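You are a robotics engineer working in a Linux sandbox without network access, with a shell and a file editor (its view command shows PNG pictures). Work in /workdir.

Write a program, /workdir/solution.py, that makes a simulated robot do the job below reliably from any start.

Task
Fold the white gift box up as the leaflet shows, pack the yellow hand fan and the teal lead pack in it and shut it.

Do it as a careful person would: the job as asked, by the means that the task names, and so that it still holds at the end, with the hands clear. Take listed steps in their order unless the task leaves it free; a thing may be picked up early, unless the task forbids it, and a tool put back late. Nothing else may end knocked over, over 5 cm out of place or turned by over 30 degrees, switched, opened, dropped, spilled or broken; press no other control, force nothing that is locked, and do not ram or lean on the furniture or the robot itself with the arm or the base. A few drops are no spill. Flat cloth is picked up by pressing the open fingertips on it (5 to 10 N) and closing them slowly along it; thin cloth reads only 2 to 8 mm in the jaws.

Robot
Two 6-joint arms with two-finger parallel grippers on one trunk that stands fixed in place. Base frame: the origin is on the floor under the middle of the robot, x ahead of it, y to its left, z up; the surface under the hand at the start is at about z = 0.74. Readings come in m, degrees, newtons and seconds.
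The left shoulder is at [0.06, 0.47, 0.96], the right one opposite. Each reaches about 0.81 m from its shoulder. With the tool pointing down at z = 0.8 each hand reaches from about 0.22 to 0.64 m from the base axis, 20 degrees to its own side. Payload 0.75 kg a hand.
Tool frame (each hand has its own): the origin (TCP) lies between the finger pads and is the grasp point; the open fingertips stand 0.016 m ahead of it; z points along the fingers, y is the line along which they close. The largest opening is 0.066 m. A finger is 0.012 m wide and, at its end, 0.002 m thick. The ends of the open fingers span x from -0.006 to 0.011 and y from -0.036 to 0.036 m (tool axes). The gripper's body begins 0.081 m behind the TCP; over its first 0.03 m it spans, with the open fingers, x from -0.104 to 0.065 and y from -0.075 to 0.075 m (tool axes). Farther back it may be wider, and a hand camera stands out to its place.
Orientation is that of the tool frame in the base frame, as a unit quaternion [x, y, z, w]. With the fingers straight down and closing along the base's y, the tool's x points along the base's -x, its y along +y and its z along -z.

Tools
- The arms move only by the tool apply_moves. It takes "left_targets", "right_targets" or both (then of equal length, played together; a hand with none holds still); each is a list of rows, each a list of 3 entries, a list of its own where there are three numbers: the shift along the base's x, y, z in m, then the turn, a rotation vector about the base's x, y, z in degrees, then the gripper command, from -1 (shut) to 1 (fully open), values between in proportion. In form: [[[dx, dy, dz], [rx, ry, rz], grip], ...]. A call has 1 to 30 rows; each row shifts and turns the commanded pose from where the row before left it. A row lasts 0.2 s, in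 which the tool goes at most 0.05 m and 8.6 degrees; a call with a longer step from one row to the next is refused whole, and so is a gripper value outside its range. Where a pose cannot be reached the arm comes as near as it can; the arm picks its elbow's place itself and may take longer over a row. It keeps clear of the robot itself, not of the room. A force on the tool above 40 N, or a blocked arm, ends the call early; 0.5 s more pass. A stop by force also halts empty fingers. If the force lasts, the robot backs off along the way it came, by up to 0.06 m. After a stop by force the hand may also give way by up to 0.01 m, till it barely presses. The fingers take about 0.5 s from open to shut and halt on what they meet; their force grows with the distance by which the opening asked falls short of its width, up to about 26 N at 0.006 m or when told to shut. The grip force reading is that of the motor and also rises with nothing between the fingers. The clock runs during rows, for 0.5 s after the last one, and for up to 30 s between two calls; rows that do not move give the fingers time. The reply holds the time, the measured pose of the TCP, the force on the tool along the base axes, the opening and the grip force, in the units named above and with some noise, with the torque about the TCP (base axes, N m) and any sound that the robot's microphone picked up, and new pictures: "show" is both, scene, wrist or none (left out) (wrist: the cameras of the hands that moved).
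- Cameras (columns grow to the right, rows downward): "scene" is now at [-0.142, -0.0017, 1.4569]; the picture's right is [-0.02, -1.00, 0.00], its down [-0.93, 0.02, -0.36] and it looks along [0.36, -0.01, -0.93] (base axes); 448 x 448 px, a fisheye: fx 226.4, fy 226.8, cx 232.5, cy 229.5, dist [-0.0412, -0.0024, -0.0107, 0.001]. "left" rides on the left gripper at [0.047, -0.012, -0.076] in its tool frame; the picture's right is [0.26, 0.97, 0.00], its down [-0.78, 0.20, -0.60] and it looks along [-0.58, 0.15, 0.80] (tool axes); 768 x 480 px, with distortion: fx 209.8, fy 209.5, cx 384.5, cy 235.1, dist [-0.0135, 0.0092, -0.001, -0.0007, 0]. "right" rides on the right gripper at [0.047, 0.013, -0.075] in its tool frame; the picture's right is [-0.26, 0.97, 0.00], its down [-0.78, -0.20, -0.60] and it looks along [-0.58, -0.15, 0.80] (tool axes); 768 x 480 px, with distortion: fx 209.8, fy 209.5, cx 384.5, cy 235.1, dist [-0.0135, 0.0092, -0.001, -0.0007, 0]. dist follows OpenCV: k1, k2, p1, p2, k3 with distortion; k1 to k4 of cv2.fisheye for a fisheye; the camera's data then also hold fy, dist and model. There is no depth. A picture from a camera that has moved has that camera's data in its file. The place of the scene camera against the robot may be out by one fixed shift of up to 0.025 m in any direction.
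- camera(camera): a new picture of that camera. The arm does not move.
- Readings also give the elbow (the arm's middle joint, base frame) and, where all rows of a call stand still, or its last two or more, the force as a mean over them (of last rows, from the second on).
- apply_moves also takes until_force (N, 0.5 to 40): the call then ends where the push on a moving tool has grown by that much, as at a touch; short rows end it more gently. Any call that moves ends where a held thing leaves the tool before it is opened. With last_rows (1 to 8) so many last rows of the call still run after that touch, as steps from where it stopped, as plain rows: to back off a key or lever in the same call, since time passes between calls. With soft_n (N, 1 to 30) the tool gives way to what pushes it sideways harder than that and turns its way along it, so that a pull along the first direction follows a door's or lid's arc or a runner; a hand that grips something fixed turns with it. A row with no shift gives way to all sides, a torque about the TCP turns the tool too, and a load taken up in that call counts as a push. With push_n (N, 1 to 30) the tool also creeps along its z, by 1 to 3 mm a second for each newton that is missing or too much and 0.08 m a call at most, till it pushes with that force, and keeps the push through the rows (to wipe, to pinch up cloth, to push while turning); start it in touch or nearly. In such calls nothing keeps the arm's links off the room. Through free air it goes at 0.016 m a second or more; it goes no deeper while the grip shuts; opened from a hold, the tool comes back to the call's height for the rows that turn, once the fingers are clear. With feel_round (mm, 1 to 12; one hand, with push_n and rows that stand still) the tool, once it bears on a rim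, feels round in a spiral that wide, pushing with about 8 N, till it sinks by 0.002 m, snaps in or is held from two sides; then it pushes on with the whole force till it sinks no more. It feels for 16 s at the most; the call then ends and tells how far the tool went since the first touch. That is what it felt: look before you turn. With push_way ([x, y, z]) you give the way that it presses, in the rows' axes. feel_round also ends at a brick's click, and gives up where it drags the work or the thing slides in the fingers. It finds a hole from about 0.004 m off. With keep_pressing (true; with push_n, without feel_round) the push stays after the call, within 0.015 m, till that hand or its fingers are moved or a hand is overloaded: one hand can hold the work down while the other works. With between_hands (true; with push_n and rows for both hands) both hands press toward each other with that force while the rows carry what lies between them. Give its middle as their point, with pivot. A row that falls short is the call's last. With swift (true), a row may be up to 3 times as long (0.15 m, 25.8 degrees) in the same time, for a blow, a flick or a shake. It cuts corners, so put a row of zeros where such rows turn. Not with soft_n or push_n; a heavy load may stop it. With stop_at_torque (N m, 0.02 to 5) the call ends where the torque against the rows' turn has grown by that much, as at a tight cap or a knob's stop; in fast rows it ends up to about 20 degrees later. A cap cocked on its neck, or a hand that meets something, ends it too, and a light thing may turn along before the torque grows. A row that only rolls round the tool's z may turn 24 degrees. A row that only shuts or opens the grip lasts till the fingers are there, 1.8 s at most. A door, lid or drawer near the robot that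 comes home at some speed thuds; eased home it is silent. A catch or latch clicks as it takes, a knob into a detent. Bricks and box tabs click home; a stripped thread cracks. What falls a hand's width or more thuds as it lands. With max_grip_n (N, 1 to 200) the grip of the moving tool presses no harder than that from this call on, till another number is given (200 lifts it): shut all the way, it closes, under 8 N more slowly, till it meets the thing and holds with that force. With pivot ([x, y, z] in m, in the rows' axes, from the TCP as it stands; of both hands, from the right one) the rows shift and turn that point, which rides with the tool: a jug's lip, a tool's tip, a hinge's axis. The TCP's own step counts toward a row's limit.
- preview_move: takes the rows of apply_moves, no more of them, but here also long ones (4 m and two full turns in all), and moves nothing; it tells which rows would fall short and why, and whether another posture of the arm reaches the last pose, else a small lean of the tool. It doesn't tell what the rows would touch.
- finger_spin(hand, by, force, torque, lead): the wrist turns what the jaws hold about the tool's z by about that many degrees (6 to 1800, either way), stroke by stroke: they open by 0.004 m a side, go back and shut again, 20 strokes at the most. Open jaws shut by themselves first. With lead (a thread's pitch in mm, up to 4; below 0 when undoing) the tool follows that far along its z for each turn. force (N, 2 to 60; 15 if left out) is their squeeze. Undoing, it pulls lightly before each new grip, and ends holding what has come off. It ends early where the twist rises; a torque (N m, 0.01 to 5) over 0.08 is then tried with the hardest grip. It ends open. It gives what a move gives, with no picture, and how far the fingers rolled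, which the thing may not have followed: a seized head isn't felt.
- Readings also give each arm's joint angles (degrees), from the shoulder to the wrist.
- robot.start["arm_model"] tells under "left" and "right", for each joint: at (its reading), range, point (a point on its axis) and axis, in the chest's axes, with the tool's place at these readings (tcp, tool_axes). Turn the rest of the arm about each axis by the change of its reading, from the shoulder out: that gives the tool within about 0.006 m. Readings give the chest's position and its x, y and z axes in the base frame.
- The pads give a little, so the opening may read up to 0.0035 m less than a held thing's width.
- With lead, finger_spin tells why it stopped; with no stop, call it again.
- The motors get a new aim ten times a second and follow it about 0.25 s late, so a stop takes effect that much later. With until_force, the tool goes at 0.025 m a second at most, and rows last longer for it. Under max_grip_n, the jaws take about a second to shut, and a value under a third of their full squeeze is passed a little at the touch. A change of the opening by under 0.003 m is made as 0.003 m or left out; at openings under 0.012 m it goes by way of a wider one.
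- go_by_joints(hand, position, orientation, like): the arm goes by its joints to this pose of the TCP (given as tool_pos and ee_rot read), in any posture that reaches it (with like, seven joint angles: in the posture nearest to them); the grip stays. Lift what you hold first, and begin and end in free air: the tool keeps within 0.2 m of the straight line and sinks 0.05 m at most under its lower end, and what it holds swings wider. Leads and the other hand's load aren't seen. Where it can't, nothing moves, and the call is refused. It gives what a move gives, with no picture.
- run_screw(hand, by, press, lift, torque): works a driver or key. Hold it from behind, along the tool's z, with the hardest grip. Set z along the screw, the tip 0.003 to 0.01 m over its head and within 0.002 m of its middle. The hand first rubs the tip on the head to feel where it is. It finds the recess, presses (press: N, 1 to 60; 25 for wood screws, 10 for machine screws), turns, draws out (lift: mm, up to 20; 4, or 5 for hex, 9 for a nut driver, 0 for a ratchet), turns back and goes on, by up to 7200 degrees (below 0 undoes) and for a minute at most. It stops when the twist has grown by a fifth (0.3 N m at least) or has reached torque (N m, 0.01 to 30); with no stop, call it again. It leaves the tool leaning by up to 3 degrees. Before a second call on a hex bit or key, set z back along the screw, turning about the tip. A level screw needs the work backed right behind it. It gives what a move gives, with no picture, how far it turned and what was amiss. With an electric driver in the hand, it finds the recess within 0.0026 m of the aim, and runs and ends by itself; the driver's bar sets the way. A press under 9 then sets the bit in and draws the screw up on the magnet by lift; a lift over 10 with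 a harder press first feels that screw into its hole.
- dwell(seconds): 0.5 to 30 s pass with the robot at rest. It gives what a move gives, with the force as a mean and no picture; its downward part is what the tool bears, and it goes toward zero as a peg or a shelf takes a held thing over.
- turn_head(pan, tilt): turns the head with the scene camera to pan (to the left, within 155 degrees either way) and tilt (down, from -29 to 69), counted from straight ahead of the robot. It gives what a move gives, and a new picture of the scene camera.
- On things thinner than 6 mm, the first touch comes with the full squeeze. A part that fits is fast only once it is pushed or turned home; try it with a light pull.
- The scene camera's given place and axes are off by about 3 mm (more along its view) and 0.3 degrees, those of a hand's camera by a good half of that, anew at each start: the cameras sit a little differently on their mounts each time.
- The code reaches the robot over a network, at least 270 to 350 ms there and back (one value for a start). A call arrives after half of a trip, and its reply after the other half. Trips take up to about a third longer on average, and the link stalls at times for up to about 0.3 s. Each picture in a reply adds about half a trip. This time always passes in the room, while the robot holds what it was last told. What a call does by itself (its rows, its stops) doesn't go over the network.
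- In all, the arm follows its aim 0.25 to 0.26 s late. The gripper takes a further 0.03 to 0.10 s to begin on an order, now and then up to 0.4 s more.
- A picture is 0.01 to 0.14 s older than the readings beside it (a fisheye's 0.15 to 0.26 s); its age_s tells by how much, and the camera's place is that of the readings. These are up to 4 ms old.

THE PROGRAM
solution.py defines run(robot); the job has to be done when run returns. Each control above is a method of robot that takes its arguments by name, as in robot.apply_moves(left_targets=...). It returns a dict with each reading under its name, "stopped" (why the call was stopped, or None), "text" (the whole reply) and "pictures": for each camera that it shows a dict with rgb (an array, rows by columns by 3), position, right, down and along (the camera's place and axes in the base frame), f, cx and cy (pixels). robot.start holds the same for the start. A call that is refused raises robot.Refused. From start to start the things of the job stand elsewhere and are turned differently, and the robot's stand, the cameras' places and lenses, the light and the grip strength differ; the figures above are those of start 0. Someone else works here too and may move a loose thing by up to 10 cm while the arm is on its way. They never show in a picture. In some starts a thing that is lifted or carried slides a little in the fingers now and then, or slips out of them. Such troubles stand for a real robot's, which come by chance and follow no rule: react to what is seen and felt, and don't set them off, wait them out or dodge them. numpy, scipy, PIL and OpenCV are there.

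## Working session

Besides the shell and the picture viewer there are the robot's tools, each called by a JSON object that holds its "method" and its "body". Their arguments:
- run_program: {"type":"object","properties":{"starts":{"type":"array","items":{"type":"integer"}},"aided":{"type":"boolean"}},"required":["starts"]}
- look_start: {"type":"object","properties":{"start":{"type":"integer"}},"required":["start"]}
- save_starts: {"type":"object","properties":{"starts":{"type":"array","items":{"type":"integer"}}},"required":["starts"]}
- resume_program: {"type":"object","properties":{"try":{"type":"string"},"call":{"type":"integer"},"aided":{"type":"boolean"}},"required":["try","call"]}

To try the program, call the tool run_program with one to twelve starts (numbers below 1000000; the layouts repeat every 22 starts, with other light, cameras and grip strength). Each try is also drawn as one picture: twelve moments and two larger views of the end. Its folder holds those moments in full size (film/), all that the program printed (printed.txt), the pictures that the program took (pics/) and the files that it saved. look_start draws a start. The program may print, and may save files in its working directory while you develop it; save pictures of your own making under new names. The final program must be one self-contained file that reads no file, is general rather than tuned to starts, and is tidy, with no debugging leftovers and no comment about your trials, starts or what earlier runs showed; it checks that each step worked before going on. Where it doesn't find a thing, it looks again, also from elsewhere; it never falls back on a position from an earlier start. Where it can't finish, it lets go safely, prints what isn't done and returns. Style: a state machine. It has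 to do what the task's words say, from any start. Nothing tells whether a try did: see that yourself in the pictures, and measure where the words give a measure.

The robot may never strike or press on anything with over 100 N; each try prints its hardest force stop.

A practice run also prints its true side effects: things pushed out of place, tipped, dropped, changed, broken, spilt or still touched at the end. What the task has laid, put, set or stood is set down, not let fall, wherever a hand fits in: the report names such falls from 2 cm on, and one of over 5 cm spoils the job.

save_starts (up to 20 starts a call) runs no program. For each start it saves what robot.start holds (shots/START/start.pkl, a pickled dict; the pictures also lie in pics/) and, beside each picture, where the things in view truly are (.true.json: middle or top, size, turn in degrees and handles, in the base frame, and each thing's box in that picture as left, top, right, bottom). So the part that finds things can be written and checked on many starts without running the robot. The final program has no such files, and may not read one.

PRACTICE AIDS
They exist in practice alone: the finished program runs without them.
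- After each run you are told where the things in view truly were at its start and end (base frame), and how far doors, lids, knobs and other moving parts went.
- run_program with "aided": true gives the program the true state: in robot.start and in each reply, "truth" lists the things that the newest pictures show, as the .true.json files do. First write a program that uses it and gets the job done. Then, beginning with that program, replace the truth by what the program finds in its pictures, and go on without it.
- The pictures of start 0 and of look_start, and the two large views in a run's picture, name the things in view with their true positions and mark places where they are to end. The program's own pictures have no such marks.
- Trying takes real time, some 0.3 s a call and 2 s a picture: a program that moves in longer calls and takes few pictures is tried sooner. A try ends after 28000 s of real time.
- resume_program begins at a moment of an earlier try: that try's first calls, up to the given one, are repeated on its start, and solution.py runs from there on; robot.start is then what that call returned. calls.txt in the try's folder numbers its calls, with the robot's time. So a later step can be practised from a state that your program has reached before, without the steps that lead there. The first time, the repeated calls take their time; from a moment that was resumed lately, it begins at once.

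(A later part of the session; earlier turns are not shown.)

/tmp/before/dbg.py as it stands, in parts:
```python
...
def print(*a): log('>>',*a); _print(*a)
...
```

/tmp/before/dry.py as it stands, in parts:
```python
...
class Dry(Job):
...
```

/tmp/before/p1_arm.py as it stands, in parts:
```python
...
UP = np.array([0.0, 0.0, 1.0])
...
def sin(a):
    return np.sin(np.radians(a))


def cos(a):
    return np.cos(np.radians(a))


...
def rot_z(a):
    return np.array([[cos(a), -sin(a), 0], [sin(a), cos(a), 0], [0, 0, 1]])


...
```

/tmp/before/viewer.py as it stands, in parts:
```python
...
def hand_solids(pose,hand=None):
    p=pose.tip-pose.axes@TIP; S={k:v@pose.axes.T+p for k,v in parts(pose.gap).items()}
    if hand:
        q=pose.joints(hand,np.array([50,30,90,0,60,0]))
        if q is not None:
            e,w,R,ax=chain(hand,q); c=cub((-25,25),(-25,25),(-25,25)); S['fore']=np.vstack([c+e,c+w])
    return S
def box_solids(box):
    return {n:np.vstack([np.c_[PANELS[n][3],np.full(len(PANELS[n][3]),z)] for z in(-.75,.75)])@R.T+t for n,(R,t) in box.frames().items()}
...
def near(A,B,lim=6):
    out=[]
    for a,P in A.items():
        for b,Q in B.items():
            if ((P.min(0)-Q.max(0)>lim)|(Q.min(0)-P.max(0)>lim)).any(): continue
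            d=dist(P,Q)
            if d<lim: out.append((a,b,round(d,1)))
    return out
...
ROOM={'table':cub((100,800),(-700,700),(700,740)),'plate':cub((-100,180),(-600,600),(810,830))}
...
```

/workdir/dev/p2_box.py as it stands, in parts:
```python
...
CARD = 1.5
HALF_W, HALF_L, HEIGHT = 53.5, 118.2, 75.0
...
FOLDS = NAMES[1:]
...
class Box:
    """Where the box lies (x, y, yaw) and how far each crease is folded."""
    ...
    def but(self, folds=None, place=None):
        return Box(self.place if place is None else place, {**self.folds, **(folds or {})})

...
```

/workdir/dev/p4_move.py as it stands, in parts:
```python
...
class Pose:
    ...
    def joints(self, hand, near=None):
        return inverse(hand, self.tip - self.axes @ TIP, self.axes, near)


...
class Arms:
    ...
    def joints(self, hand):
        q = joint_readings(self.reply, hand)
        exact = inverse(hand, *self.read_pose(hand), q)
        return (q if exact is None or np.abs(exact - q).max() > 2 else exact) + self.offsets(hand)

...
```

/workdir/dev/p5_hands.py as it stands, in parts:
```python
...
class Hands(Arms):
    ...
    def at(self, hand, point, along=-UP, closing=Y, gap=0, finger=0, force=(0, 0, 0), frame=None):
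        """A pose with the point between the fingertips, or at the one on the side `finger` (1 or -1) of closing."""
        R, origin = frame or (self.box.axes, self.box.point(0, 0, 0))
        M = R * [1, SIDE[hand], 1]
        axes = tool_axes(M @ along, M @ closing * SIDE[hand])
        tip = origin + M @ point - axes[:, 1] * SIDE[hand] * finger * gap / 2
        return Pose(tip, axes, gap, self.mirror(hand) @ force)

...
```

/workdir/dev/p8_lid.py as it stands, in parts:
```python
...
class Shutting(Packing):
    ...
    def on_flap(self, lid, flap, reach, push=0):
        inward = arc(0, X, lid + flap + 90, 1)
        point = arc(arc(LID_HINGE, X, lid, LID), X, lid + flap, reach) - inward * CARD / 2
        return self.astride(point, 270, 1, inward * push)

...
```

```bash
cd /workdir; cat dev/p2_box.py; cat dev/p5_hands.py
```

```text
# ---------------------------------------------------------------- the box
# Box frame: origin under the middle of the floor, x toward the lid, y to the left.

CARD = 1.5
HALF_W, HALF_L, HEIGHT = 53.5, 118.2, 75.0


def _panels():
    """name -> (parent, point on the hinge, way the flat panel runs from the hinge, outline)."""
    def both(half):
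        return half + [(x, -y) for x, y in half[::-1]]

    ear = [(126.5, 116), (124.5, 139), (112.5, 164), (58, 164), (55.3, 160), (55.3, 116)]
    wing = [(229, 110), (204, 175.5), (175, 175.5), (158, 165), (146, 152), (136, 137), (131, 123), (129.5, 110)]
    panels = {
        'floor': (None, (0, 0), (0, 0), both([(-53.5, 118.2), (53.5, 118.2)])),
        'front': ('floor', (-53.5, 0), (-1, 0), both([(-128.5, 116), (-53.5, 116)])),
        'back': ('floor', (53.5, 0), (1, 0), both([(53.5, 116), (128.5, 116)])),
        'lid': ('back', (128.5, 0), (1, 0), both([(128.5, 110), (233, 110)])),
        'flap': ('lid', (233, 0), (1, 0), both([(233, 106.5), (281, 106.5), (296, 100), (302.5, 85)])),
    }
    for hand, s in SIDE.items():
        for name, parent, y, outline in (
                ('front ear', 'front', 116, [(-x, y) for x, y in ear]),
                ('back ear', 'back', 116, ear),
                ('wing', 'lid', 110, wing),
                ('outer', 'floor', 118.2, [(-54, 118.2), (-54, 193.3), (54, 193.3), (54, 118.2)]),
                ('top', hand + ' outer', 193.3, [(-51.5, 193.3), (-51.5, 198), (51.5, 198), (51.5, 193.3)]),
                ('inner', hand + ' top', 198, [(-51, 198), (-48.5, 271.5), (48.5, 271.5), (51, 198)])):
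            panels[hand + ' ' + name] = (parent, (0, s * y), (0, s), [(x, s * y) for x, y in outline])
    return {name: (parent, np.array([*hinge, 0.0]), np.array([*out, 0.0]), np.array(outline, float))
            for name, (parent, hinge, out, outline) in panels.items()}


PANELS = _panels()
NAMES = list(PANELS)
FOLDS = NAMES[1:]


def _edge_samples():
    """Points along the panels' edges: panel number, place, outward direction and whether it is a cut edge."""
    rows = []
    for i, (parent, hinge, out, outline) in enumerate(PANELS.values()):
        hinges = [(hinge, out)] + [p[1:3] for p in PANELS.values() if p[0] == NAMES[i]]
        for a, b in zip(outline, np.roll(outline, -1, axis=0)):
            length = np.linalg.norm(b - a)
            normal = unit([b[1] - a[1], a[0] - b[0]])
            normal *= np.sign(normal @ (a - outline.mean(0)))
            if length < 10:
                continue
            for t in np.arange(3, length - 2, 5) / length:
                at = a + t * (b - a)
                crease = any(abs((at - h[:2]) @ o[:2]) < 0.5 and o.any() for h, o in hinges)
                notch = at[0] < -128 and abs(at[1]) < 12
                tab = abs(at[1]) > 271 and 17 < abs(at[0]) < 39
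                if not notch and not tab:
                    rows.append((i, *at, *normal, not crease))
    rows = np.array(rows)
    flat = np.zeros((len(rows), 1))
    return rows[:, 0].astype(int), np.c_[rows[:, 1:3], flat], np.c_[rows[:, 3:5], flat], rows[:, 5] > 0


EDGE_PANEL, EDGE_AT, EDGE_OUT, EDGE_CUT = _edge_samples()


def lineage(name):
    return [name] + lineage(PANELS[name][0]) if name else []


CARRIES = np.array([[fold in lineage(name) for fold in FOLDS] for name in NAMES])


class Box:
    """Where the box lies (x, y, yaw) and how far each crease is folded."""

    def __init__(self, place, folds=None):
        self.place = np.array(place, float)
        self.folds = dict(folds or dict.fromkeys(FOLDS, 0.0))

    def but(self, folds=None, place=None):
        return Box(self.place if place is None else place, {**self.folds, **(folds or {})})

    def on_the_way(self, place, count):
        """The box at so many even stages of a slide to another place."""
        return [self.but(place=stage) for stage in np.linspace(self.place, place, count)]

    @property
    def axes(self):
        return rot_z(self.place[2])

    def point(self, x, y, z):
        return self.axes @ [x, y, z] + [self.place[0], self.place[1], TABLE]

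    def local(self, p):
        return (p - self.point(0, 0, 0)) @ self.axes

    def frames(self):
        """name -> (R, t) that takes a point of the flat blank's middle plane to the room."""
        frames = {'floor': (self.axes, self.point(0, 0, CARD / 2))}
        for name in FOLDS:
            parent, hinge, out, _ = PANELS[name]
            R, t = frames[parent]
            turn = (rot_y(-out[0] * self.folds[name]) if out[0] else rot_x(out[1] * self.folds[name]))
            frames[name] = (R @ turn, t + R @ (hinge - turn @ hinge))
        return frames


def first_hit(frames, origin, through):
    """How far each ray from origin goes till it meets card, as a share of the way to its point `through`."""
    nearest = np.full(len(through), np.inf)
    for name, (R, t) in frames.items():
        start, way = (origin - t) @ R, (through - origin) @ R
        share = -start[2] / np.where(np.abs(way[:, 2]) < 1e-9, 1e-9, way[:, 2])
        at = start[:2] + share[:, None] * way[:, :2]
        outline = PANELS[name][3]
        side = np.roll(outline, -1, axis=0) - outline
        cross = side[:, 0] * (at[:, 1:] - outline[:, 1]) - side[:, 1] * (at[:, :1] - outline[:, 0])
        inside = ((cross >= 0).all(1) | (cross <= 0).all(1)) & (share > 0)
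        nearest = np.where(inside, np.minimum(nearest, share), nearest)
    return nearest



# ---------------------------------------------------------------- working at the box
# Places and directions are given in the box's frame for the left hand, and mirrored for the right.

X, Y = np.array([1.0, 0.0, 0.0]), np.array([0.0, 1.0, 0.0])
OPEN = 66.0
CAMERAS = ('scene',) + HANDS


def lean(inward=0, ahead=0):
    """The way the fingers point: down, but turned toward the other hand and toward the lid."""
    return rot_x(-inward) @ rot_y(-ahead) @ -UP


def arc(hinge, out, angle, radius):
    """The point at that radius on a panel that lay along `out` and has been folded up by angle."""
    return hinge + (out * cos(angle) + UP * sin(angle)) * radius


def lookout(hand, x, y, height, spin=45, inward=0, ahead=0):
    """A pose in the base frame from which a hand's camera looks at the table."""
    s = SIDE[hand]
    return Pose([x, y, TABLE + height], rot_x(-s * inward) @ rot_y(-ahead) @ rot_z(-s * spin) @ tool_axes(-UP, Y), OPEN)


def stretched(hand, pose):
    q = pose.joints(hand)
    return q is None or q[2] < 34 or q[1] > 66


def within_reach(hand, pose, least=0, about=None):
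    """The pose with the hand leaning back toward the shoulder as far as the arm needs, freely or about one axis."""
    axis = unit(np.cross(UP, shoulder(hand) - pose.tip))
    axis = axis if about is None else about * np.sign(about @ axis)
    poses = [pose.but(axes=to_matrix(axis * angle) @ pose.axes) for angle in range(least, 36)]
    return next((near for near in poses if not stretched(hand, near)), poses[-1])


class Hands(Arms):
    """Poses, small moves and looks at the box."""

    def __init__(self, robot):
        super().__init__(robot)
        self.box = None         # the box as it was last seen or felt
        self.plan = None        # the box as the step in hand is to leave it
        self.latched = set()    # folds that no longer move

    @property
    def headroom(self):
        return 175.0 if self.box and self.box.folds['back'] > 45 else 120.0

    def mirror(self, hand):
        return self.box.axes * [1, SIDE[hand], 1]

    def local(self, hand, point):
        return self.box.local(point) * [1, SIDE[hand], 1]

    def at(self, hand, point, along=-UP, closing=Y, gap=0, finger=0, force=(0, 0, 0), frame=None):
        """A pose with the point between the fingertips, or at the one on the side `finger` (1 or -1) of closing."""
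        R, origin = frame or (self.box.axes, self.box.point(0, 0, 0))
        M = R * [1, SIDE[hand], 1]
        axes = tool_axes(M @ along, M @ closing * SIDE[hand])
        tip = origin + M @ point - axes[:, 1] * SIDE[hand] * finger * gap / 2
        return Pose(tip, axes, gap, self.mirror(hand) @ force)

    def overhead(self, hand, pose):
        """The pose raised over everything on the table, and drawn in as far as the arm needs."""
        pose = pose.but(tip=[*pose.tip[:2], max(pose.tip[2], TABLE + self.headroom)], force=(0, 0, 0))
        nearer = (pose.but(unit(shoulder(hand) - pose.tip) * [mm, mm, 0]) for mm in range(0, 300, 8))
        return next((near for near in nearer if not stretched(hand, near)), pose)

    def travel(self, goals):
        """Takes each hand up, across by its joints, and down to its goal."""
        paths = {}
        for hand, goal in goals.items():
            ends = [self.overhead(hand, pose) for pose in (self.goal[hand], goal)]
            a, b = (pose.joints(hand) for pose in ends)
            if a is None or b is None:
                raise Trouble('a pose is out of reach')
            across = [forward(hand, q) for q in np.linspace(a, b, 5)[1:]]
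            paths[hand] = [ends[0], *(self.overhead(hand, Pose(p + R @ TIP, R, goal.gap)) for p, R in across), goal]
        self.move(paths, step=45, turn=8.3)
        self.settle(*goals)

    def go_aside(self, *hands):
        """Takes hands out of each other's way, to where their cameras see the box."""
        def aside(hand):
            x, y, _ = self.box.place
            frame = np.eye(3), np.array([x, y if y * SIDE[hand] > 0 else 0, TABLE])
            return self.at(hand, [10, 200, self.headroom + 20], lean(10), Y - 0.15 * X, OPEN, frame=frame)

        self.travel({hand: aside(hand) for hand in hands})

    def hold(self, hand, pose, brace=(0, 0, 0)):
        """Presses the box on the table with the shut fingertips; brace is a side force against the other hand's."""
        self.travel({hand: pose.but(8 * UP)})
        self.move({hand: [pose, pose.but(force=-13 * UP), pose.but(force=self.mirror(hand) @ brace - 13 * UP)]}, step=4)

    def pin(self, hand, pose, brace=(0, 0, 0)):
        """Holds the box down, and has the other hand's camera make sure that it is still where it was."""
        place = self.box.place.copy()
        self.hold(hand, pose, brace)
        self.inspect([OTHER[hand]])
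        if np.linalg.norm(self.box.place - place) > 15:
            raise Trouble('the box has moved')

    def let_go(self, hand):
        """Lifts a hand that holds the box down and takes it aside."""
        pose = self.stance(hand)
        self.move({hand: [pose, pose.but(15 * UP), self.overhead(hand, pose)]})
        self.go_aside(hand)

    def pinches(self, hand):
        return 0.4 < self.gap(hand) < 5

    def check_pinch(self, hand, what):
        if not self.pinches(hand):
            raise Trouble(f'the {what} is not in the {hand} jaws')

    def scoop(self, hand, hinge, out, length, tilt=8, depth=24, firm=1.0):
        """Lifts a flat panel by its edge with the pad of one open finger, and pinches it upright.

        Gives a maker of poses for that finger on the panel's arc. A try that slips leaves the edge a
        little raised, which gives the next one a better purchase."""
        def finger(angle, radius, push=0, down=0, gap=OPEN, tilt=tilt):
            force = -arc(0, out, angle, push * firm) - down * UP
            pose = self.at(hand, arc(centre, out, angle, radius), -arc(0, out, 90 - tilt, 1), out, gap, 1, force)
            return within_reach(hand, pose, about=pose.axes[:, 1])

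        for _ in range(5):
            centre = np.array([*hinge, 0.0])
            self.travel({hand: finger(0, length + 3.5).but(8 * UP)})
            landing = [finger(0, length + 3.5), finger(0, length + 3.5, down=2.5), finger(0, length, 4, 2)]
            self.move({hand: landing}, step=4, rest=2)
            pose = self.pose(hand)
            touch = self.local(hand, pose.tip + pose.axes[:, 1] * SIDE[hand] * OPEN / 2) - centre
            centre = centre + touch @ UP * UP + np.clip(touch @ out - length, -2, 2) * out
            lifting = [finger(angle, length, 3) for angle in (0, 3, 15, 27, 39, 51, 63)]
            self.move({hand: [finger(0, length, 3.5, 1), *lifting]})
            closing = [finger(72, length - 4), finger(80, length - 24), finger(83, length - depth, gap=26)]
            self.move({hand: closing}, step=10, rest=1)
            self.move({hand: finger(87, length - depth, gap=0, tilt=3)}, step=10, rest=3)
            if self.pinches(hand):
                return finger
            firm = min(firm + 0.05, 1)
        raise Trouble(f'the {hand} hand could not lift a panel off the table')

    def fit(self, views, box, place_doubt=(20, 20, 8), folds=None):
        """Fits a box's place and these folds, or else all that stand loose, to the edges in the pictures."""
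        folds = folds or {name: 9 for name, angle in box.folds.items() if abs(angle) > 5 and name not in self.latched}
        return self.sight.fit(views, box, (25, 15, 8, 4, 3), place_doubt, folds)

    def look(self, cameras, **doubts):
        """Brings the box up to date where it can have changed only a little."""
        if self.fit([self.view(camera) for camera in cameras], self.box, **doubts) < 30:
            raise Trouble('the box does not look as it should')

    def inspect(self, cameras, folds=(), trust=250):
        """Finds the box anew: as planned, unless a wide search over its place and these folds beats that by trust."""
        views = [self.view(camera) for camera in cameras]
        outlines = Outlines(views)
        rivals = [self.plan.but()] + [outlines.search(box, folds) for box in dict.fromkeys((self.plan, self.box))]
        merits = [self.fit(views, box) + outlines.score(box) for box in rivals]
        merits[0] += trust
        self.box = self.plan = rivals[int(np.argmax(merits))]

    def verify(self, cameras, *folds):
        """Makes sure that these folds have come out as planned."""
        plan = self.plan
        self.inspect(cameras, folds)
        for name in folds:
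            seen, planned = self.box.folds[name], plan.folds[name]
            if abs(seen - planned) > 22:
                raise Trouble(f'the {name} fold stands at {seen:.0f} degrees, not {planned:.0f}')

    def confirm(self, *folds):
        """Takes both hands aside, and verifies the box from there."""
        self.go_aside(*HANDS)
        self.verify(HANDS, *folds)
```

```bash
cd /workdir; cat dev/p3_see.py; cat dev/viewer.py; ls runs/085_start100 runs/085_start100/film; ls runs/085_start100/pics | tail -30
```

```text
# ---------------------------------------------------------------- seeing

def is_mat(c):
    return (c[..., 1] > 1.3 * c[..., 0] + 3) & (c[..., 1] > 1.02 * c[..., 2]) & (c[..., 0] < 95)


def is_card(c, mat):
    """Without colour, and lighter than the robot's own grey, going by how light the mat is."""
    return (c[..., 0] > 0.78 * c[..., 1]) & (c[..., 2] > 0.68 * c[..., 1]) & (c[..., 1] > 0.78 * mat[1])


class View:
    """One picture, with the camera's pose as it was read and as it is reckoned to be."""

    def __init__(self, name, reply):
        picture = reply['pictures'][name]
        self.name, self.lens = name, picture
        self.rgb = cv2.GaussianBlur(np.asarray(picture['rgb'], np.float32), (0, 0), 0.7)
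        u, _, v = np.linalg.svd(np.array([picture['right'], picture['down'], picture['along']]).T)
        self.read = (np.array(picture['position']) * 1000, u @ v)
        self.at, self.axes = self.read
        self.joints = joint_readings(reply, name) if name in HANDS else None
        self.slack = np.zeros(6)
        mat = self.rgb[is_mat(self.rgb)]
        self.mat = np.median(mat, axis=0) if len(mat) > 500 else np.array([40.0, 90.0, 65.0])

    def corrected(self, error):
        """The camera's pose, given the errors of the joints' zeros and of its mount."""
        at, axes = self.read
        if self.joints is None:
            return at + error[:3], to_matrix(error[3:]) @ axes
        p0, R0 = forward(self.name, self.joints)
        p, R = forward(self.name, self.joints + error[:6])
        return p + R @ ((at - p0) @ R0 + error[6:9]), R @ to_matrix(error[9:]) @ R0.T @ axes

    def locate(self, error):
        at, axes = self.corrected(error)
        self.at, self.axes = at + self.slack[:3], to_matrix(self.slack[3:]) @ axes

    def pixels(self, points):
        return self.through_lens((np.asarray(points) - self.at) @ self.axes)

    def through_lens(self, q):
        d = self.lens['dist']
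        if self.lens['model'] == 'fisheye':
            r = np.hypot(q[..., 0], q[..., 1]) + 1e-9
            angle = np.arctan2(r, q[..., 2])
            k = angle * np.polyval([d[3], d[2], d[1], d[0], 1], angle ** 2) / r
            x, y = q[..., 0] * k, q[..., 1] * k
        else:
            depth = np.maximum(q[..., 2], 0.01)
            a, b = q[..., 0] / depth, q[..., 1] / depth
            r2 = np.minimum(a * a + b * b, 9)
            k = np.polyval([d[4], d[1], d[0], 1], r2)
            x = a * k + 2 * d[2] * a * b + d[3] * (r2 + 2 * a * a)
            y = b * k + d[2] * (r2 + 2 * b * b) + 2 * d[3] * a * b
        return np.stack([self.lens['cx'] + self.lens['f'] * x, self.lens['cy'] + self.lens['fy'] * y], -1)

    def colours(self, pixels):
        pixels = np.clip(pixels, -50, 2000).astype(np.float32)
        return cv2.remap(self.rgb, pixels[..., 0], pixels[..., 1], cv2.INTER_LINEAR)

    def from_above(self, xs, ys, height):
        x, y = np.meshgrid(xs, ys, indexing='ij')
        return self.colours(self.pixels(np.stack([x, y, np.full_like(x, TABLE + height)], -1)))


def joint_readings(reply, hand):
    return np.array(reply[hand + '_joint angles'])[[0, 1, 3, 4, 5, 6]]


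def find_blank(view):
    """Rough place of the flat blank in a picture of the scene camera, or None."""
    step, reach = 4.0, 85
    xs, ys = np.arange(-200, 1000, step), np.arange(-700, 700, step)
    top = view.from_above(xs, ys, CARD)
    mat = is_mat(top)
    card = is_card(top, view.mat) & (cv2.blur(mat.astype(np.float32), (61, 61)) > 0.03)
    evidence = card.astype(np.float32) - mat
    best = (0.45, None)
    for yaw in range(-180, 180, 3):
        shape = np.zeros((2 * reach + 1, 2 * reach + 1), np.uint8)
        for *_, outline in PANELS.values():
            cells = (outline @ rot_z(yaw)[:2, :2].T)[:, ::-1] / step + reach
            cv2.fillPoly(shape, [np.round(cells).astype(np.int32)], 1)
        pattern = 2.0 * shape - cv2.dilate(shape, np.ones((13, 13)))
        score = cv2.matchTemplate(evidence, pattern.astype(np.float32), cv2.TM_CCORR) / np.abs(pattern).sum()
        i, j = np.unravel_index(score.argmax(), score.shape)
        if score[i, j] > best[0]:
            best = (score[i, j], Box([xs[i + reach], ys[j + reach], yaw]))
    return best[1]


def fingertip_pixels(views):
    """The near corners of the two open fingertips, from several pictures of one hand's camera."""
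    view = views[0]
    lightest = np.max([v.rgb[..., 1] for v in views], axis=0)
    found = []
    for s in (1, -1):
        guess = np.round(fingertip_guess(view, s, np.zeros(12))).astype(int)
        patch = lightest[guess[1] - 16:guess[1] + 17, guess[0] - 16:guess[0] + 17]
        patch = cv2.resize(patch, None, fx=4, fy=4, interpolation=cv2.INTER_LINEAR)
        dark, light = np.percentile(patch, (4, 70))
        v, u = np.nonzero(patch < (dark + light) / 2)
        outward = (-0.7 * s, -0.7) if s * SIDE[view.name] < 0 else (-0.25 * s, -0.97)
        k = np.argmax(u * outward[0] + v * outward[1])
        clear = light > 2.2 * dark and 4 < u[k] < 128 and 4 < v[k] < 128
        found.append(guess - 16 + (np.array([u[k], v[k]]) + 0.5) / 4 - 0.5 if clear else None)
    return found


def fingertip_guess(view, s, error):
    p, R = forward(view.name, view.joints + error[:6])
    at, axes = view.corrected(error)
    return view.through_lens((p + R @ [8.5, 33.0 * s, 16.0] - at) @ axes)


def model_edges(view, frames):
    """The edge samples in view: their numbers, places, pixels, pixel normals, and whether card lies behind."""
    R = np.array([frames[name][0] for name in NAMES])[EDGE_PANEL]
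    at = np.einsum('nij,nj->ni', R, EDGE_AT) + np.array([frames[name][1] for name in NAMES])[EDGE_PANEL]
    out, face = np.einsum('nij,nj->ni', R, EDGE_OUT), R[:, :, 2]
    facing = (face * unit(view.at - at)).sum(1)
    at = at + face * np.sign(facing)[:, None] * CARD / 2
    pixel = view.pixels(at)
    along = unit(view.pixels(at + np.cross(face, out)) - pixel)
    normal = view.pixels(at + out) - pixel
    normal = unit(normal - along * (normal * along).sum(1)[:, None])
    height, width = view.rgb.shape[:2]
    distance = np.linalg.norm(at - view.at, axis=1)
    seen = ((np.abs(facing) > 0.12) & ((at - view.at) @ view.axes[:, 2] > 0.3 * distance)
            & (pixel > 4).all(1) & (pixel < [width - 5, height - 5]).all(1))
    k = np.nonzero(seen)[0]
    aside = unit(out[k] - unit(at[k] - view.at) * (out[k] * unit(at[k] - view.at)).sum(1)[:, None]) * 3
    hidden = first_hit(frames, view.at, at[k]) < 1 - 8 / distance[k]
    behind = first_hit(frames, view.at, at[k] + aside) < np.inf
    k, behind = k[~hidden], behind[~hidden]
    return k, at[k], pixel[k], normal[k], behind


def match_edges(view, frames, reach):
    """For each edge sample, where the picture shows the edge: number, place, normal and miss in pixels."""
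    k, at, pixel, normal, behind = model_edges(view, frames)
    k, at, pixel, normal = k[~behind], at[~behind], pixel[~behind], normal[~behind]
    if not len(k):
        return k, at, normal, np.zeros(0)
    steps = np.arange(-reach - 4, reach + 4.1, 0.5)
    profile = view.colours(pixel[:, None] + steps[:, None] * normal[:, None])
    drop = profile[:, 6:-10, 0] - profile[:, 10:-6, 0]
    drop *= is_card(profile[:, :-16], view.mat) & is_mat(profile[:, 16:])
    rows, best = np.arange(len(k)), drop.argmax(1)
    good = (drop[rows, best] > 15) & (best > 0) & (best < drop.shape[1] - 1)
    best = np.clip(best, 1, drop.shape[1] - 2)
    a, b, c = drop[rows, best - 1], drop[rows, best], drop[rows, best + 1]
    miss = steps[8:-8][best] + 0.25 * (a - c) / np.minimum(a - 2 * b + c, -1e-6) * ((a > 0) & (c > 0))
    return k[good], at[good], normal[good], miss[good]


class Sight:
    """Fits the box model to pictures, and learns on the way how far the arms and cameras are out."""

    PRIOR = {'left': [1.5, 1.5, 1.5, 3, 3, 3, 2, 2, 2, 0.25, 0.25, 0.25], 'scene': [15, 15, 15, 0.3, 0.3, 0.3]}
    PRIOR['right'] = PRIOR['left']
    SLACK = np.array([0.7, 0.7, 0.7, 0.12, 0.12, 0.12])

    def __init__(self):
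        self.error = {name: np.zeros(len(prior)) for name, prior in self.PRIOR.items()}
        self.fingertips = {}

    def _camera_slope(self, view):
        """How the camera's pose changes with each error."""
        error = self.error[view.name]
        at, axes = view.corrected(error)
        moved = [view.corrected(error + 0.01 * e) for e in np.eye(len(error))]
        return np.array([np.r_[a - at, to_vector(R @ axes.T)] for a, R in moved]).T / 0.01

    def _fingertip_rows(self, hand):
        view, found = self.fingertips[hand]
        error = self.error[hand]
        for s, pixel in zip((1, -1), found):
            if pixel is not None:
                guess = fingertip_guess(view, s, error)
                moved = np.array([fingertip_guess(view, s, error + 0.01 * e) for e in np.eye(12)])
                yield (moved - guess).T / 0.01, pixel - guess

    def fit(self, views, box, reaches, place_doubt=(30, 30, 10), fold_doubt=None, learn=False):
        """Moves box onto the pictures. Gives the number of edge points that agree."""
        start, fold_doubt = box.but(), fold_doubt or {}
        names = list(self.PRIOR) if learn else []
        doubt = [place_doubt, [fold_doubt.get(name, 0.01) for name in FOLDS]]
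        doubt += [self.PRIOR[name] for name in names] + [self.SLACK] * len(views)
        ends = np.cumsum([len(d) for d in doubt])
        span = [slice(end - len(d), end) for end, d in zip(ends, doubt)]
        weight = 1 / np.concatenate(doubt) ** 2
        for reach in reaches:
            off = [box.place - start.place, [box.folds[name] - start.folds[name] for name in FOLDS]]
            off = np.concatenate(off + [self.error[name] for name in names] + [v.slack for v in views])
            frames, slopes, misses = box.frames(), [], []
            for view, own in zip(views, span[-len(views):]):
                view.locate(self.error[view.name])
                k, at, normal, miss = match_edges(view, frames, reach)
                pixel = view.pixels(at)
                shift = np.stack([((view.pixels(at + 0.1 * e) - pixel) * normal).sum(1) / 0.1 for e in np.eye(3)], 1)

                def turn(centre):
                    return np.radians(np.cross(at - centre, shift))

                slope = np.zeros((len(k), len(off)))
                slope[:, :3] = np.c_[shift[:, :2], turn(box.point(0, 0, 0))[:, 2]]
                for j, name in enumerate(FOLDS):
                    R, t = frames[name]
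                    axis = R @ np.cross(PANELS[name][2], UP)
                    slope[:, 3 + j] = turn(R @ PANELS[name][1] + t) @ axis * CARRIES[EDGE_PANEL[k], j]
                slope[:, own] = -np.c_[shift, turn(view.at)]
                if learn:
                    slope[:, span[2 + names.index(view.name)]] = slope[:, own] @ self._camera_slope(view)
                slopes.append(slope)
                misses.append(miss)
            slope, miss = np.vstack(slopes), np.concatenate(misses)
            fixed, pull = np.diag(weight), -weight * off
            for hand in self.fingertips if learn else ():
                block = span[2 + names.index(hand)]
                for rows, gap in self._fingertip_rows(hand):
                    fixed[block, block] += rows.T @ rows / 0.7 ** 2
                    pull[block] += rows.T @ gap / 0.7 ** 2
            step = np.zeros(len(off))
            for scale in np.geomspace(reach, max(reach / 8, 0.6), 6):
                trust = 1 / (1 + ((miss - slope @ step) / scale) ** 2) ** 2
                step = np.linalg.solve(fixed + (slope.T * trust) @ slope, pull + slope.T @ (trust * miss))
            box.place += step[:3]
            for name, change in zip(FOLDS, step[span[1]]):
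                box.folds[name] += change
            for name, block in zip(names, span[2:]):
                self.error[name] = self.error[name] + step[block]
            for view, own in zip(views, span[-len(views):]):
                view.slack = view.slack + step[own]
        for view in views:
            view.locate(self.error[view.name])
        return int((np.abs(miss - slope @ step) < 1.2).sum())


class Outlines:
    """Card and mat as each camera sees them on the table's plane, to compare with the shadows of a box there."""

    STEP = 3.0
    XS, YS = np.arange(170, 590, STEP), np.arange(-480, 480, STEP)

    def __init__(self, views):
        self.views, self.evidence = views, []
        for view in views:
            top = view.from_above(self.XS, self.YS, 0)
            clear_of_trunk = (self.XS > 245) | (view.at[0] > TRUNK_X)
            self.evidence.append((is_card(top, view.mat) & clear_of_trunk[:, None]).astype(np.int8) - is_mat(top))

    def score(self, box):
        """Card less mat within the shadows; corners under the table count against the box."""
        corners = [PANELS[name][3] @ R[:, :2].T + t for name, (R, t) in box.frames().items()]
        points, ends = np.vstack(corners), np.cumsum([len(c) for c in corners])
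        score = -2 * np.maximum(TABLE - 3 - points[:, 2], 0).sum()
        for view, evidence in zip(self.views, self.evidence):
            cast = view.at + (points - view.at) * (view.at[2] - TABLE) / np.maximum(view.at[2] - points[:, 2:], 20)
            cells = np.round((cast[:, 1::-1] - [self.YS[0], self.XS[0]]) * 16 / self.STEP).astype(np.int32)
            shadow = np.zeros(evidence.shape, np.uint8)
            for panel in np.split(cells, ends[:-1]):
                cv2.fillConvexPoly(shadow, panel, 1, shift=4)
            score += evidence[shadow > 0].sum()
        return score

    def search(self, box, folds):
        """The box moved, and with these folds changed, to fit best: by drawing ever closer round the best guesses."""
        def guess(values):
            return box.but(dict(zip(folds, values[3:])), values[:3])

        def merit(values):
            return self.score(guess(values)) - 12 * np.sum(((values - start) / doubt) ** 2)

        start = np.array([*box.place, *(box.folds[name] for name in folds)])
        doubt, random = np.array([45.0, 45.0, 14.0] + [25.0] * len(folds)), np.random.default_rng(0)
        middle, spread = start, np.diag(doubt ** 2)
        for _ in range(12):
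            guesses = sorted([middle, *random.multivariate_normal(middle, spread, 30 + 12 * len(start))], key=merit)
            best = np.array(guesses[-len(guesses) // 6:])
            spread = 0.85 * np.cov(best.T) + 0.15 * spread
            middle = best.mean(0)
        return guess(middle)

import os,pickle,sys
D=os.path.dirname(os.path.abspath(__file__))
if 'Pose' not in globals():
    for f in('p1_arm','p2_box','p3_see','p3t_things','p4_move'): exec(open(f'{D}/{f}.py').read())
from scipy.spatial import ConvexHull
def cub(x,y,z): return np.array([[a,b,c] for a in x for b in y for c in z],float)
def parts(gap):
    P={}
    for s in(1,-1):
        P['f%+d'%s]=np.vstack([cub((-3.5,8.5),(0,2),(16,)),cub((-32,32),(5,26),(-50,)),cub((-25,25),(5,22),(-78,))])*[1,s,1]+[0,s*gap/2,0]
    P['rail']=cub((-33,28),(-75,75),(-78,-101)); P['cam']=cub((28,65),(-25,25),(-72,-95)); P['d405']=cub((-104,-33),(-22,22),(-88,-135)); P['body']=cub((-30,30),(-30,30),(-101,-200))
    return P
def hand_solids(pose,hand=None):
    p=pose.tip-pose.axes@TIP; S={k:v@pose.axes.T+p for k,v in parts(pose.gap).items()}
    if hand:
        q=pose.joints(hand,np.array([50,30,90,0,60,0]))
        if q is not None:
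            e,w,R,ax=chain(hand,q); c=cub((-25,25),(-25,25),(-25,25)); S['fore']=np.vstack([c+e,c+w])
    return S
def box_solids(box):
    return {n:np.vstack([np.c_[PANELS[n][3],np.full(len(PANELS[n][3]),z)] for z in(-.75,.75)])@R.T+t for n,(R,t) in box.frames().items()}
def dist(A,B):
    """GJK-like (Frank-Wolfe) distance between convex point sets; 0 when they overlap"""
    x=A.mean(0)-B.mean(0); S=[]
    from scipy.optimize import nnls
    for i in range(30):
        s=A[np.argmin(A@x)]-B[np.argmax(B@x)]
        if x@x-x@s<1e-2*max(np.linalg.norm(x),1e-3): break
        S.append(s); M=np.array(S).T; w,_=nnls(np.vstack([M,np.full(len(S),1e4)]),np.r_[0,0,0,1e4]); x=M@w/w.sum(); S=[a for a,b in zip(S,w) if b>0]
        if x@x<1e-4: return 0.
    return float(np.linalg.norm(x))
def near(A,B,lim=6):
    out=[]
    for a,P in A.items():
        for b,Q in B.items():
            if ((P.min(0)-Q.max(0)>lim)|(Q.min(0)-P.max(0)>lim)).any(): continue
            d=dist(P,Q)
            if d<lim: out.append((a,b,round(d,1)))
    return out
JOINT_MIN = np.array([-175, -104, 14, -175, -105, -175]); JOINT_MAX = np.array([175, 70, 178, 175, 126, 175])
ROOM={'table':cub((100,800),(-700,700),(700,740)),'plate':cub((-100,180),(-600,600),(810,830))}
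def draw(box,poses,eye,centre=None,size=(330,300),scale=0.8,text=''):
    eye=unit(eye); r=unit(np.cross(UP if abs(eye[2])<.99 else [1,0,0],eye)); u=np.cross(eye,r); c=box.point(20,0,80) if centre is None else centre
    im=np.full((size[1],size[0],3),(60,110,60),np.uint8); Z=np.full(im.shape[:2],-1e9)
    S=[(v,(255,255,255) if 'ear' not in n and 'wing' not in n else (200,220,255)) for n,v in box_solids(box).items() if not(os.environ.get('CUT') and (os.environ['CUT'] in n))]+[(cub((100,180),(-300,300),(810,830)),(60,60,60))]
    for h,p in poses.items(): S+=[(v,((230,120,90) if h=='left' else (90,120,230)) if k[0]=='f' and k!='fore' else (130,130,140)) for k,v in hand_solids(p,h).items() if not os.environ.get('FO') or (k[0]=='f' and k!='fore' and h[0] in os.environ['FO'])]
    for v,col in S:
        H=ConvexHull(v,qhull_options='QJ'); q=np.c_[size[0]/2+(v-c)@r*scale,size[1]/2-(v-c)@u*scale,(v-c)@eye]
        for t,e in zip(H.simplices,H.equations):
            if e[:3]@eye<=1e-3: continue
            m=np.zeros(im.shape[:2],np.uint8); cv2.fillConvexPoly(m,np.round(q[t,:2]*8).astype(np.int32),1,shift=3); yy,xx=np.nonzero(m)
            if not len(yy): continue
            try: k=np.linalg.solve(np.c_[q[t,:2],np.ones(3)],q[t,2])
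            except Exception: continue
            z=np.clip(k[0]*xx+k[1]*yy+k[2],q[t,2].min(),q[t,2].max()); ok=z>Z[yy,xx]; Z[yy[ok],xx[ok]]=z[ok]
            im[yy[ok],xx[ok]]=np.array(col)*(0.62+0.38*(e[:3]@unit(eye+0.7*u+0.4*r)))
    cv2.putText(im,text,(3,12),0,.4,(255,255,0)); return im
def sheet(ims,cols,name='/workdir/v.png'):
    ims=ims+[np.zeros_like(ims[0])]*(-len(ims)%cols)
    cv2.imwrite(name,np.vstack([np.hstack(ims[i:i+cols]) for i in range(0,len(ims),cols)])[...,::-1])
def logged(l):
    r=l['r']; P={}
    for h in HANDS:
        p,R=forward(h,joint_readings(r,h)+l['error'][h][:6]); P[h]=Pose(p+R@TIP,R,r[h+'_width']*1000)
    b=Box(np.array(l['tb'][:3],float)+l.get('gauge',0),{n:l['tf'].get(n,0) for n in FOLDS}); return b,P
EYES={'f':[-1,0,0.001],'l':[0,1,0.001],'r':[0,-1,0.001],'t':[0,0,1],'a':[-1,0.8,0.8],'b':[-1,-0.8,0.8],'c':[0.6,1,0.7],'k':[1,0,0.001]}
if __name__=='__main__':
    import glob
    L=pickle.load(open(sorted(glob.glob(f'/workdir/runs/{sys.argv[1]}*'))[-1]+'/log.pkl','rb')); ims=[]
    for a in sys.argv[3:]:
        for i in (range(*map(int,a.split(':'))) if ':' in a else [int(a)]):
            l=[l for k,l in enumerate(L) if l.get('n',k+1)==i][0]; b,P=logged(l)
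            ims+=[draw(b,P,b.axes@EYES[e],text='%d %s'%(i,l['tag']),scale=float(os.environ.get('SC',.8)),centre=b.point(0,0,float(os.environ.get('CZ',80)))) for e in sys.argv[2]]
    sheet(ims,4 if len(sys.argv[2])!=3 else 3)
runs/085_start100:
calls.txt
dbg.txt
film
film.png
log.pkl
pics
printed.txt
solution.py

runs/085_start100/film:
00_0s.png
01_30s.png
02_76s.png
03_115s.png
04_166s.png
05_261s.png
06_368s.png
07_567s.png
08_667s.png
09_767s.png
10_892s.png
11_939s.png
421_left.json
421_left.png
422_right.json
422_right.png
424_left.json
424_left.png
432_scene.json
432_scene.png
433_left.json
433_left.png
434_right.json
434_right.png
444_left.json
444_left.png
445_right.json
445_right.png
447_left.json
447_left.png
455_scene.json
455_scene.png
456_left.json
456_left.png
457_right.json
457_right.png
467_left.json
467_left.png
468_right.json
468_right.png
471_left.json
471_left.png
```

```bash
cd /workdir; python3 - <<'E'
import cv2,numpy as np
d='runs/085_start100/'
ims=[cv2.resize(cv2.imread(d+'pics/'+n),(480,300)) for n in('456_left.png','457_right.png','447_left.png')]
f=cv2.imread(d+'film/11_939s.png'); ims.append(cv2.resize(f,(480,300)))
cv2.imwrite('v.png',np.vstack([np.hstack(ims[:2]),np.hstack(ims[2:])]))
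E
```

```text
(no output)
```

View /workdir/v.png

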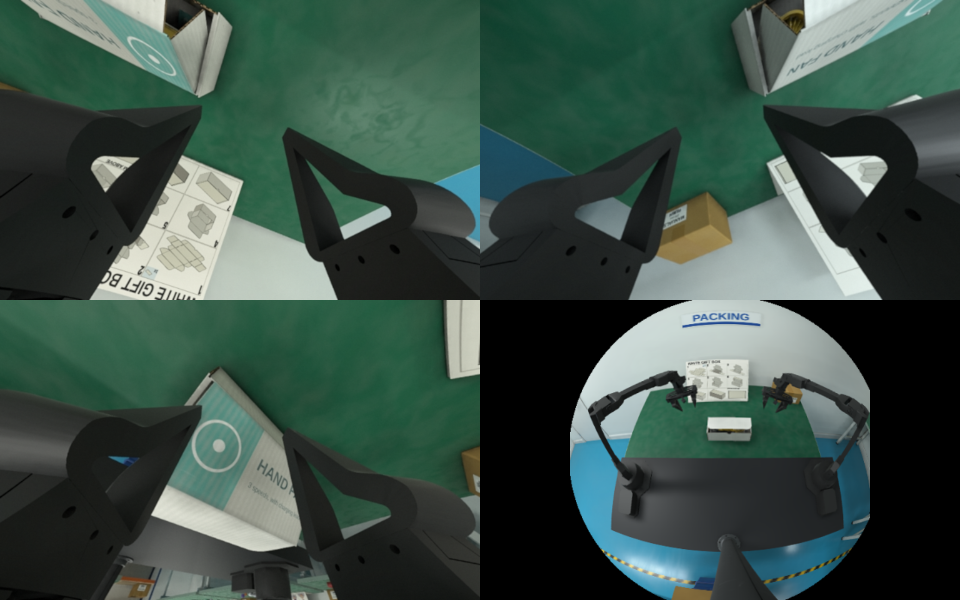

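```bash
cd /workdir; cat dev/dry.py; cat dev/dall; cat dev/b1.py dev/b4.py; cat dev/state.py
```

```text
"""dry.py x,y,yaw|all step,step [eyes] [moves] : kinematic dry run, reports reach and clearance, draws the end pose of moves"""
import sys,os
exec(open(os.path.dirname(os.path.abspath(__file__))+'/viewer.py').read().split("if __name__")[0])
for f in('p5_hands','p6_job','p7_pack','p8_lid','p9_run'): exec(open(f'{D}/{f}.py').read())
np.set_printoptions(precision=0,suppress=True,linewidth=200)
exec('def caller'+open(D+'/dbg.py').read().split('def caller')[1].split('OUT=')[0])
LAY=[(365,-142,-29),(305,-15,-31),(312,18,4),(331,29,-7),(338,-105,30),(341,78,-24),(259,34,-14),(337,9,-9),(296,-35,-16),(299,-58,-15),(323,2,-30),(291,80,13),(318,58,-6),(332,-47,0),(254,22,5),(297,-46,2),(283,-63,-4),(281,18,-10),(287,-13,-6),(329,-56,24),(282,-70,-24),(286,-5,-23)]
TH=[((522,285,-55),(353,-448,29)),((439,250,139),(326,-320,-145)),((448,446,-15),(440,-285,-155)),((549,343,13),(421,-259,108)),((510,328,47),(312,-442,-11)),((553,484,107),(510,-275,-106)),((428,422,74),(420,-283,80)),((540,305,-92),(391,-346,-88)),((388,401,90),(542,-295,-152)),((451,248,-67),(295,-485,-116)),((339,397,154),(363,-354,-33)),((433,377,113),(486,-211,34)),((437,383,13),(570,-195,61)),((507,245,-12),(480,-331,77)),((250,371,147),(374,-389,-11)),((504,304,-79),(413,-484,146)),((380,341,-58),(405,-329,-14)),((514,338,-45),(490,-234,69)),((450,432,-149),(424,-341,107)),((431,339,126),(320,-406,152)),((406,406,-71),(278,-391,-70)),((312,425,110),(352,-410,-48))]
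class Dry(Job):
    def __init__(s,place):
        s.box=s.plan=Box(place); s.clicks=0; s.ims=[]; s.t=0; s.n=0; s.eyes=''; s.only=None; s.shape=None; s.mute=False; s.places={}; s.latched=set(); s.creased=set(); s.load=None
        s.near,s.far=sorted(HANDS,key=lambda h:np.linalg.norm(s.wing_grip(h,s.box).tip-shoulder(h)))
        s.goal={h:lookout(h,310,SIDE[h]*130+np.clip(place[1],-60,60),110,50,30) for h in HANDS}; s.q={h:s.goal[h].joints(h) for h in HANDS}
        s.reply={'text':'click','stopped':None}
    def pose(s,h): return s.goal[h]
    def settle(s,*a): pass
    def recover(s,*a): pass
    def view(s,c): return s
    def seek(s,t):
        for x,y,spin in((330,380,0),(380,160,0),(460,480,45),(330,300,90))[:int(os.environ.get('S',1))]: s.travel({h:lookout(h,x,y*k,230,spin) for h,k in SIDE.items()})
        return s.true[t]
    def lies_still(s,*a): return True
    def bedded(s,*a): return True
    def seen_inside(s,t):
        try: Job.seen_inside(s,t)
        except AttributeError: s.go_aside('left')
        return True
    def lid_lies_flat(s): return True
    def verify(s,*a): s.box=s.plan
    def holds(s,*a): return True
    def pinches(s,*a): return True
    def roof_angles(s): return 135,120
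    def gap(s,h): return max(s.goal[h].gap,9)
    def call(s,*a,**k): pass
    def look(s,*a,**k): pass
    def inspect(s,*a,**k): s.box=s.plan
    def move(s,paths,step=30,turn=7,rest=0,**k):
        tag=caller(); s.n+=1; s.clicks+=1; W={}; free='travel' in tag or 'let_go' in tag; s.shape=None if free else s.plan if 0 else None
        paths={h:p if isinstance(p,list) else [p] for h,p in paths.items()}
        B=box_solids(s.shape if s.shape and not free else s.box)
        for i in range(max(map(len,paths.values()))):
            legs={h:(s.goal[h],p[min(i,len(p)-1)]) for h,p in paths.items()}
            n=1+int(max(max(np.linalg.norm(b.tip-a.tip)/step,np.linalg.norm(to_vector(b.axes@a.axes.T))/turn) for a,b in legs.values())); s.t+=n*.2
            for j in range(1,n+1):
                for h,(a,b) in legs.items():
                    s.goal[h]=a.toward(b,j/n); q=s.goal[h].joints(h,s.q[h])
                    if q is None: W[h+' UNREACH']=s.goal[h].tip; continue
                    if (q<JOINT_MIN).any() or (q>JOINT_MAX).any() or np.abs(q-s.q[h]).max()>60: W[h+' LIMIT']=q.round()
                    if q[4]<15: W[h+' singular']=min(W.get(h+' singular',99),round(q[4]))
                    if q[2]<30: W[h+' stretched']=round(q[2])
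                    s.q[h]=q
                if (j==n or j%3==0) and not s.mute:
                    S={h:hand_solids(s.goal[h],h) for h in HANDS}
                    hits=[('L'+a,'R'+b,d) for a,b,d in near(S['left'],S['right'],24)]
                    for h in paths:
                        hits+=[(h[0]+a,b,d) for a,b,d in near(S[h],ROOM,22) if not(b=='table' and(a[0]=='f' or d>12))]
                        if free: hits+=[(h[0]+a,b,d) for a,b,d in near(S[h],B,3) if not(a[0]=='f' and b=='floor')]
                    for a,b,d in hits: W[a+'/'+b]=min(W.get(a+'/'+b,99),d)
        s.t+=0.9+rest*.2
        for h in HANDS if not s.mute else():
            for a,b,d in near(hand_solids(s.goal[h],h),B,5):
                if os.environ.get('F') and(a[0]!='f' or a=='fore'): W[h[0]+a+'/'+b]=d
        if W and not s.mute: print(' ',s.n,tag,str(W).replace("'",'').replace('array',''))
        if(s.only is None and not free) or s.n in(s.only or()): s.ims+=[draw(s.shape if s.shape and not free else s.box,s.goal,s.box.axes@EYES[e],text='%d %s'%(s.n,tag),size=(260,240),scale=.6) for e in s.eyes if not s.mute]
        if free: s.shape=None
        return True
if __name__=='__main__':
    a=sys.argv[1]
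    for place in LAY if a=='all' else [LAY[int(i)] for i in a.split(',')]:
        m=Dry(place); m.true=dict(zip((HAND_FAN,LEAD_PACK),np.array(TH[LAY.index(place)],float))); m.eyes=sys.argv[3] if len(sys.argv)>3 else ''; print(LAY.index(place),place)
        if len(sys.argv)>4: m.only=list(map(int,sys.argv[4:]))
        names=still_to_do('clear the table'); loud=sys.argv[2].split(',')
        for k,name in enumerate(names):
            m.mute=not any(w in name for w in loud); STATES[name][0](m)
            if not any(w in n for w in loud for n in names[k+1:]): break
    print('time',round(m.t))
    if m.ims: sheet(m.ims,5 if len(m.eyes)==1 else 6 if len(m.eyes)==3 else 4)
#!/bin/bash
# dall LAYOUTS STEPS : dry runs, two at a time
cd /workdir; echo $1 | tr ',' '\n' | xargs -P2 -I{} sh -c "OMP_NUM_THREADS=1 timeout 120 python3 dev/dry.py {} '$2' > /tmp/dry_{}.txt 2>&1"; for i in $(echo $1 | tr ',' ' '); do grep -v '^time' /tmp/dry_$i.txt | cut -c1-220; done
def body(m): pass
def body(m): STATES['fold the right side']=(STATES['fold the right side'][0],None,None)
import sys,pickle,glob,base64
L=pickle.load(open(sorted(glob.glob(f'/workdir/runs/{sys.argv[1]}*'))[-1]+'/log.pkl','rb'))
l=[l for l in L if l['n']==int(sys.argv[2])][0]
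open('/workdir/dev/st.py','w').write('STATE=(%r,%d)\n'%(base64.b64encode(l['state']),l['n'])); print(l['tag'],l['r']['time_s'])
```

```bash
cd /workdir; cat > dev/t21.py <<'E'
import sys,os
exec(open('/workdir/dev/dry.py').read().split("if __name__=='__main__':\n    a=sys")[0])
np.set_printoptions(precision=0,suppress=True,linewidth=200)
m=Dry((374,0,0))
def stop(m,pitch,head,y,gap,flip):
    along=rot_z(-head)@np.array([0,-cos(pitch),-sin(pitch)])   # left-hand frame: toward -y (inward) and -x
    p=m.at('right',[HALF_W+CARD/2+4,y,gap*cos(pitch)+2],along,UP*flip,gap,flip)
    return p
for pitch,head in((30,35),(30,45),(35,40),(35,50),(40,45),(40,55),(45,55)):
  for flip in(1,-1):
    out=[]
    for bx,by,yaw in((374,0,0),(415,0,-3),(360,10,3)):
        m.box=Box((bx,by,yaw),{n:90. for n in FOLDS}|{'lid':6,'flap':48})
        p=stop(m,pitch,head,25,66,flip); q=p.joints('right')
        out.append(None if q is None else q.round())
    m.box=Box((374,0,0),{n:90. for n in FOLDS}|{'lid':2,'flap':48}); p=stop(m,pitch,head,25,66,flip)
    S=hand_solids(p,'right'); hits=near(S,box_solids(m.box),14)+near(S,ROOM,14)
    L=[m.on_flap(96,48,48).but(32*UP),m.on_flap(110,58,50),m.on_flap(120,100,54),m.on_flap(137,100,54)]
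    lh={}
    for l in L:
        for a,b,d in near(hand_solids(l,'left'),S,40): lh[a+'/'+b]=min(d,lh.get(a+'/'+b,99))
    print(pitch,head,flip,*out,'\n    ',hits,'\n    ',lh)
E
python3 dev/t21.py
```

```text
30 35 1 [ 30.  66.  53.  61.  80. 152.] [ 27.  73.  39.  60.  83. 159.] [ 32.  68.  50.  60.  82. 153.] 
     [('f-1', 'back', 0.0), ('f-1', 'lid', 0.0), ('rail', 'lid', 11.9), ('f+1', 'table', 0.3), ('rail', 'table', 12.6)] 
     {}
30 35 -1 [ 30.  68.  50.  61.  81. -27.] [ 27.  75.  34.  60.  84. -19.] [ 32.  69.  47.  60.  82. -26.] 
     [('f+1', 'back', 0.0), ('f+1', 'lid', 0.4), ('cam', 'lid', 13.3), ('cam', 'right wing', 13.1), ('f-1', 'table', 0.3), ('rail', 'table', 12.6)] 
     {}
30 45 1 [ 30.  79.  26.  57.  95. 159.] None None 
     [('f-1', 'back', 0.0), ('f-1', 'lid', 2.3), ('f+1', 'table', 0.3), ('rail', 'table', 12.6)] 
     {}
30 45 -1 [ 30.  84.  15.  58.  98. -16.] None None 
     [('f+1', 'back', 0.0), ('f+1', 'lid', 3.2), ('f-1', 'table', 0.3), ('rail', 'table', 12.6)] 
     {}
35 40 1 [ 31.  69.  45.  54.  84. 155.] [ 28.  80.  22.  54.  90. 165.] [ 33.  71.  40.  54.  86. 157.] 
     [('f-1', 'back', 0.0), ('f-1', 'lid', 0.0), ('rail', 'lid', 13.2), ('f+1', 'table', 0.4)] 
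     {}
35 40 -1 [ 31.  71.  41.  54.  85. -23.] None [ 33.  73.  36.  54.  87. -22.] 
     [('f+1', 'back', 0.0), ('f+1', 'lid', 1.1), ('f-1', 'table', 0.4)] 
     {}
35 50 1 None None None 
     [('f-1', 'back', 0.0), ('f-1', 'lid', 3.1), ('f+1', 'table', 0.4)] 
     {}
35 50 -1 None None None 
     [('f+1', 'back', 0.0), ('f+1', 'lid', 4.1), ('f-1', 'table', 0.4)] 
     {}
40 45 1 [ 32.  73.  34.  48.  89. 159.] None [ 34.  76.  28.  48.  92. 160.] 
     [('f-1', 'back', 0.0), ('f-1', 'lid', 0.5), ('rail', 'lid', 13.1), ('f+1', 'table', 0.5)] 
     {}
40 45 -1 [ 32.  75.  29.  48.  91. -19.] None [ 34.  80.  20.  48.  95. -16.] 
     [('f+1', 'back', 0.0), ('f+1', 'lid', 1.8), ('f-1', 'table', 0.5)] 
     {}
40 55 1 None None None 
     [('f-1', 'back', 0.0), ('f-1', 'lid', 3.9), ('f+1', 'table', 0.5)] 
     {}
40 55 -1 None None None 
     [('f+1', 'back', 0.0), ('f+1', 'lid', 4.8), ('f-1', 'table', 0.5)] 
     {}
45 55 1 None None None 
     [('f-1', 'back', 0.0), ('f-1', 'lid', 2.6), ('f+1', 'table', 0.6)] 
     {}
45 55 -1 None None None 
     [('f+1', 'back', 0.0), ('f+1', 'lid', 3.7), ('f-1', 'table', 0.6)] 
     {}
```

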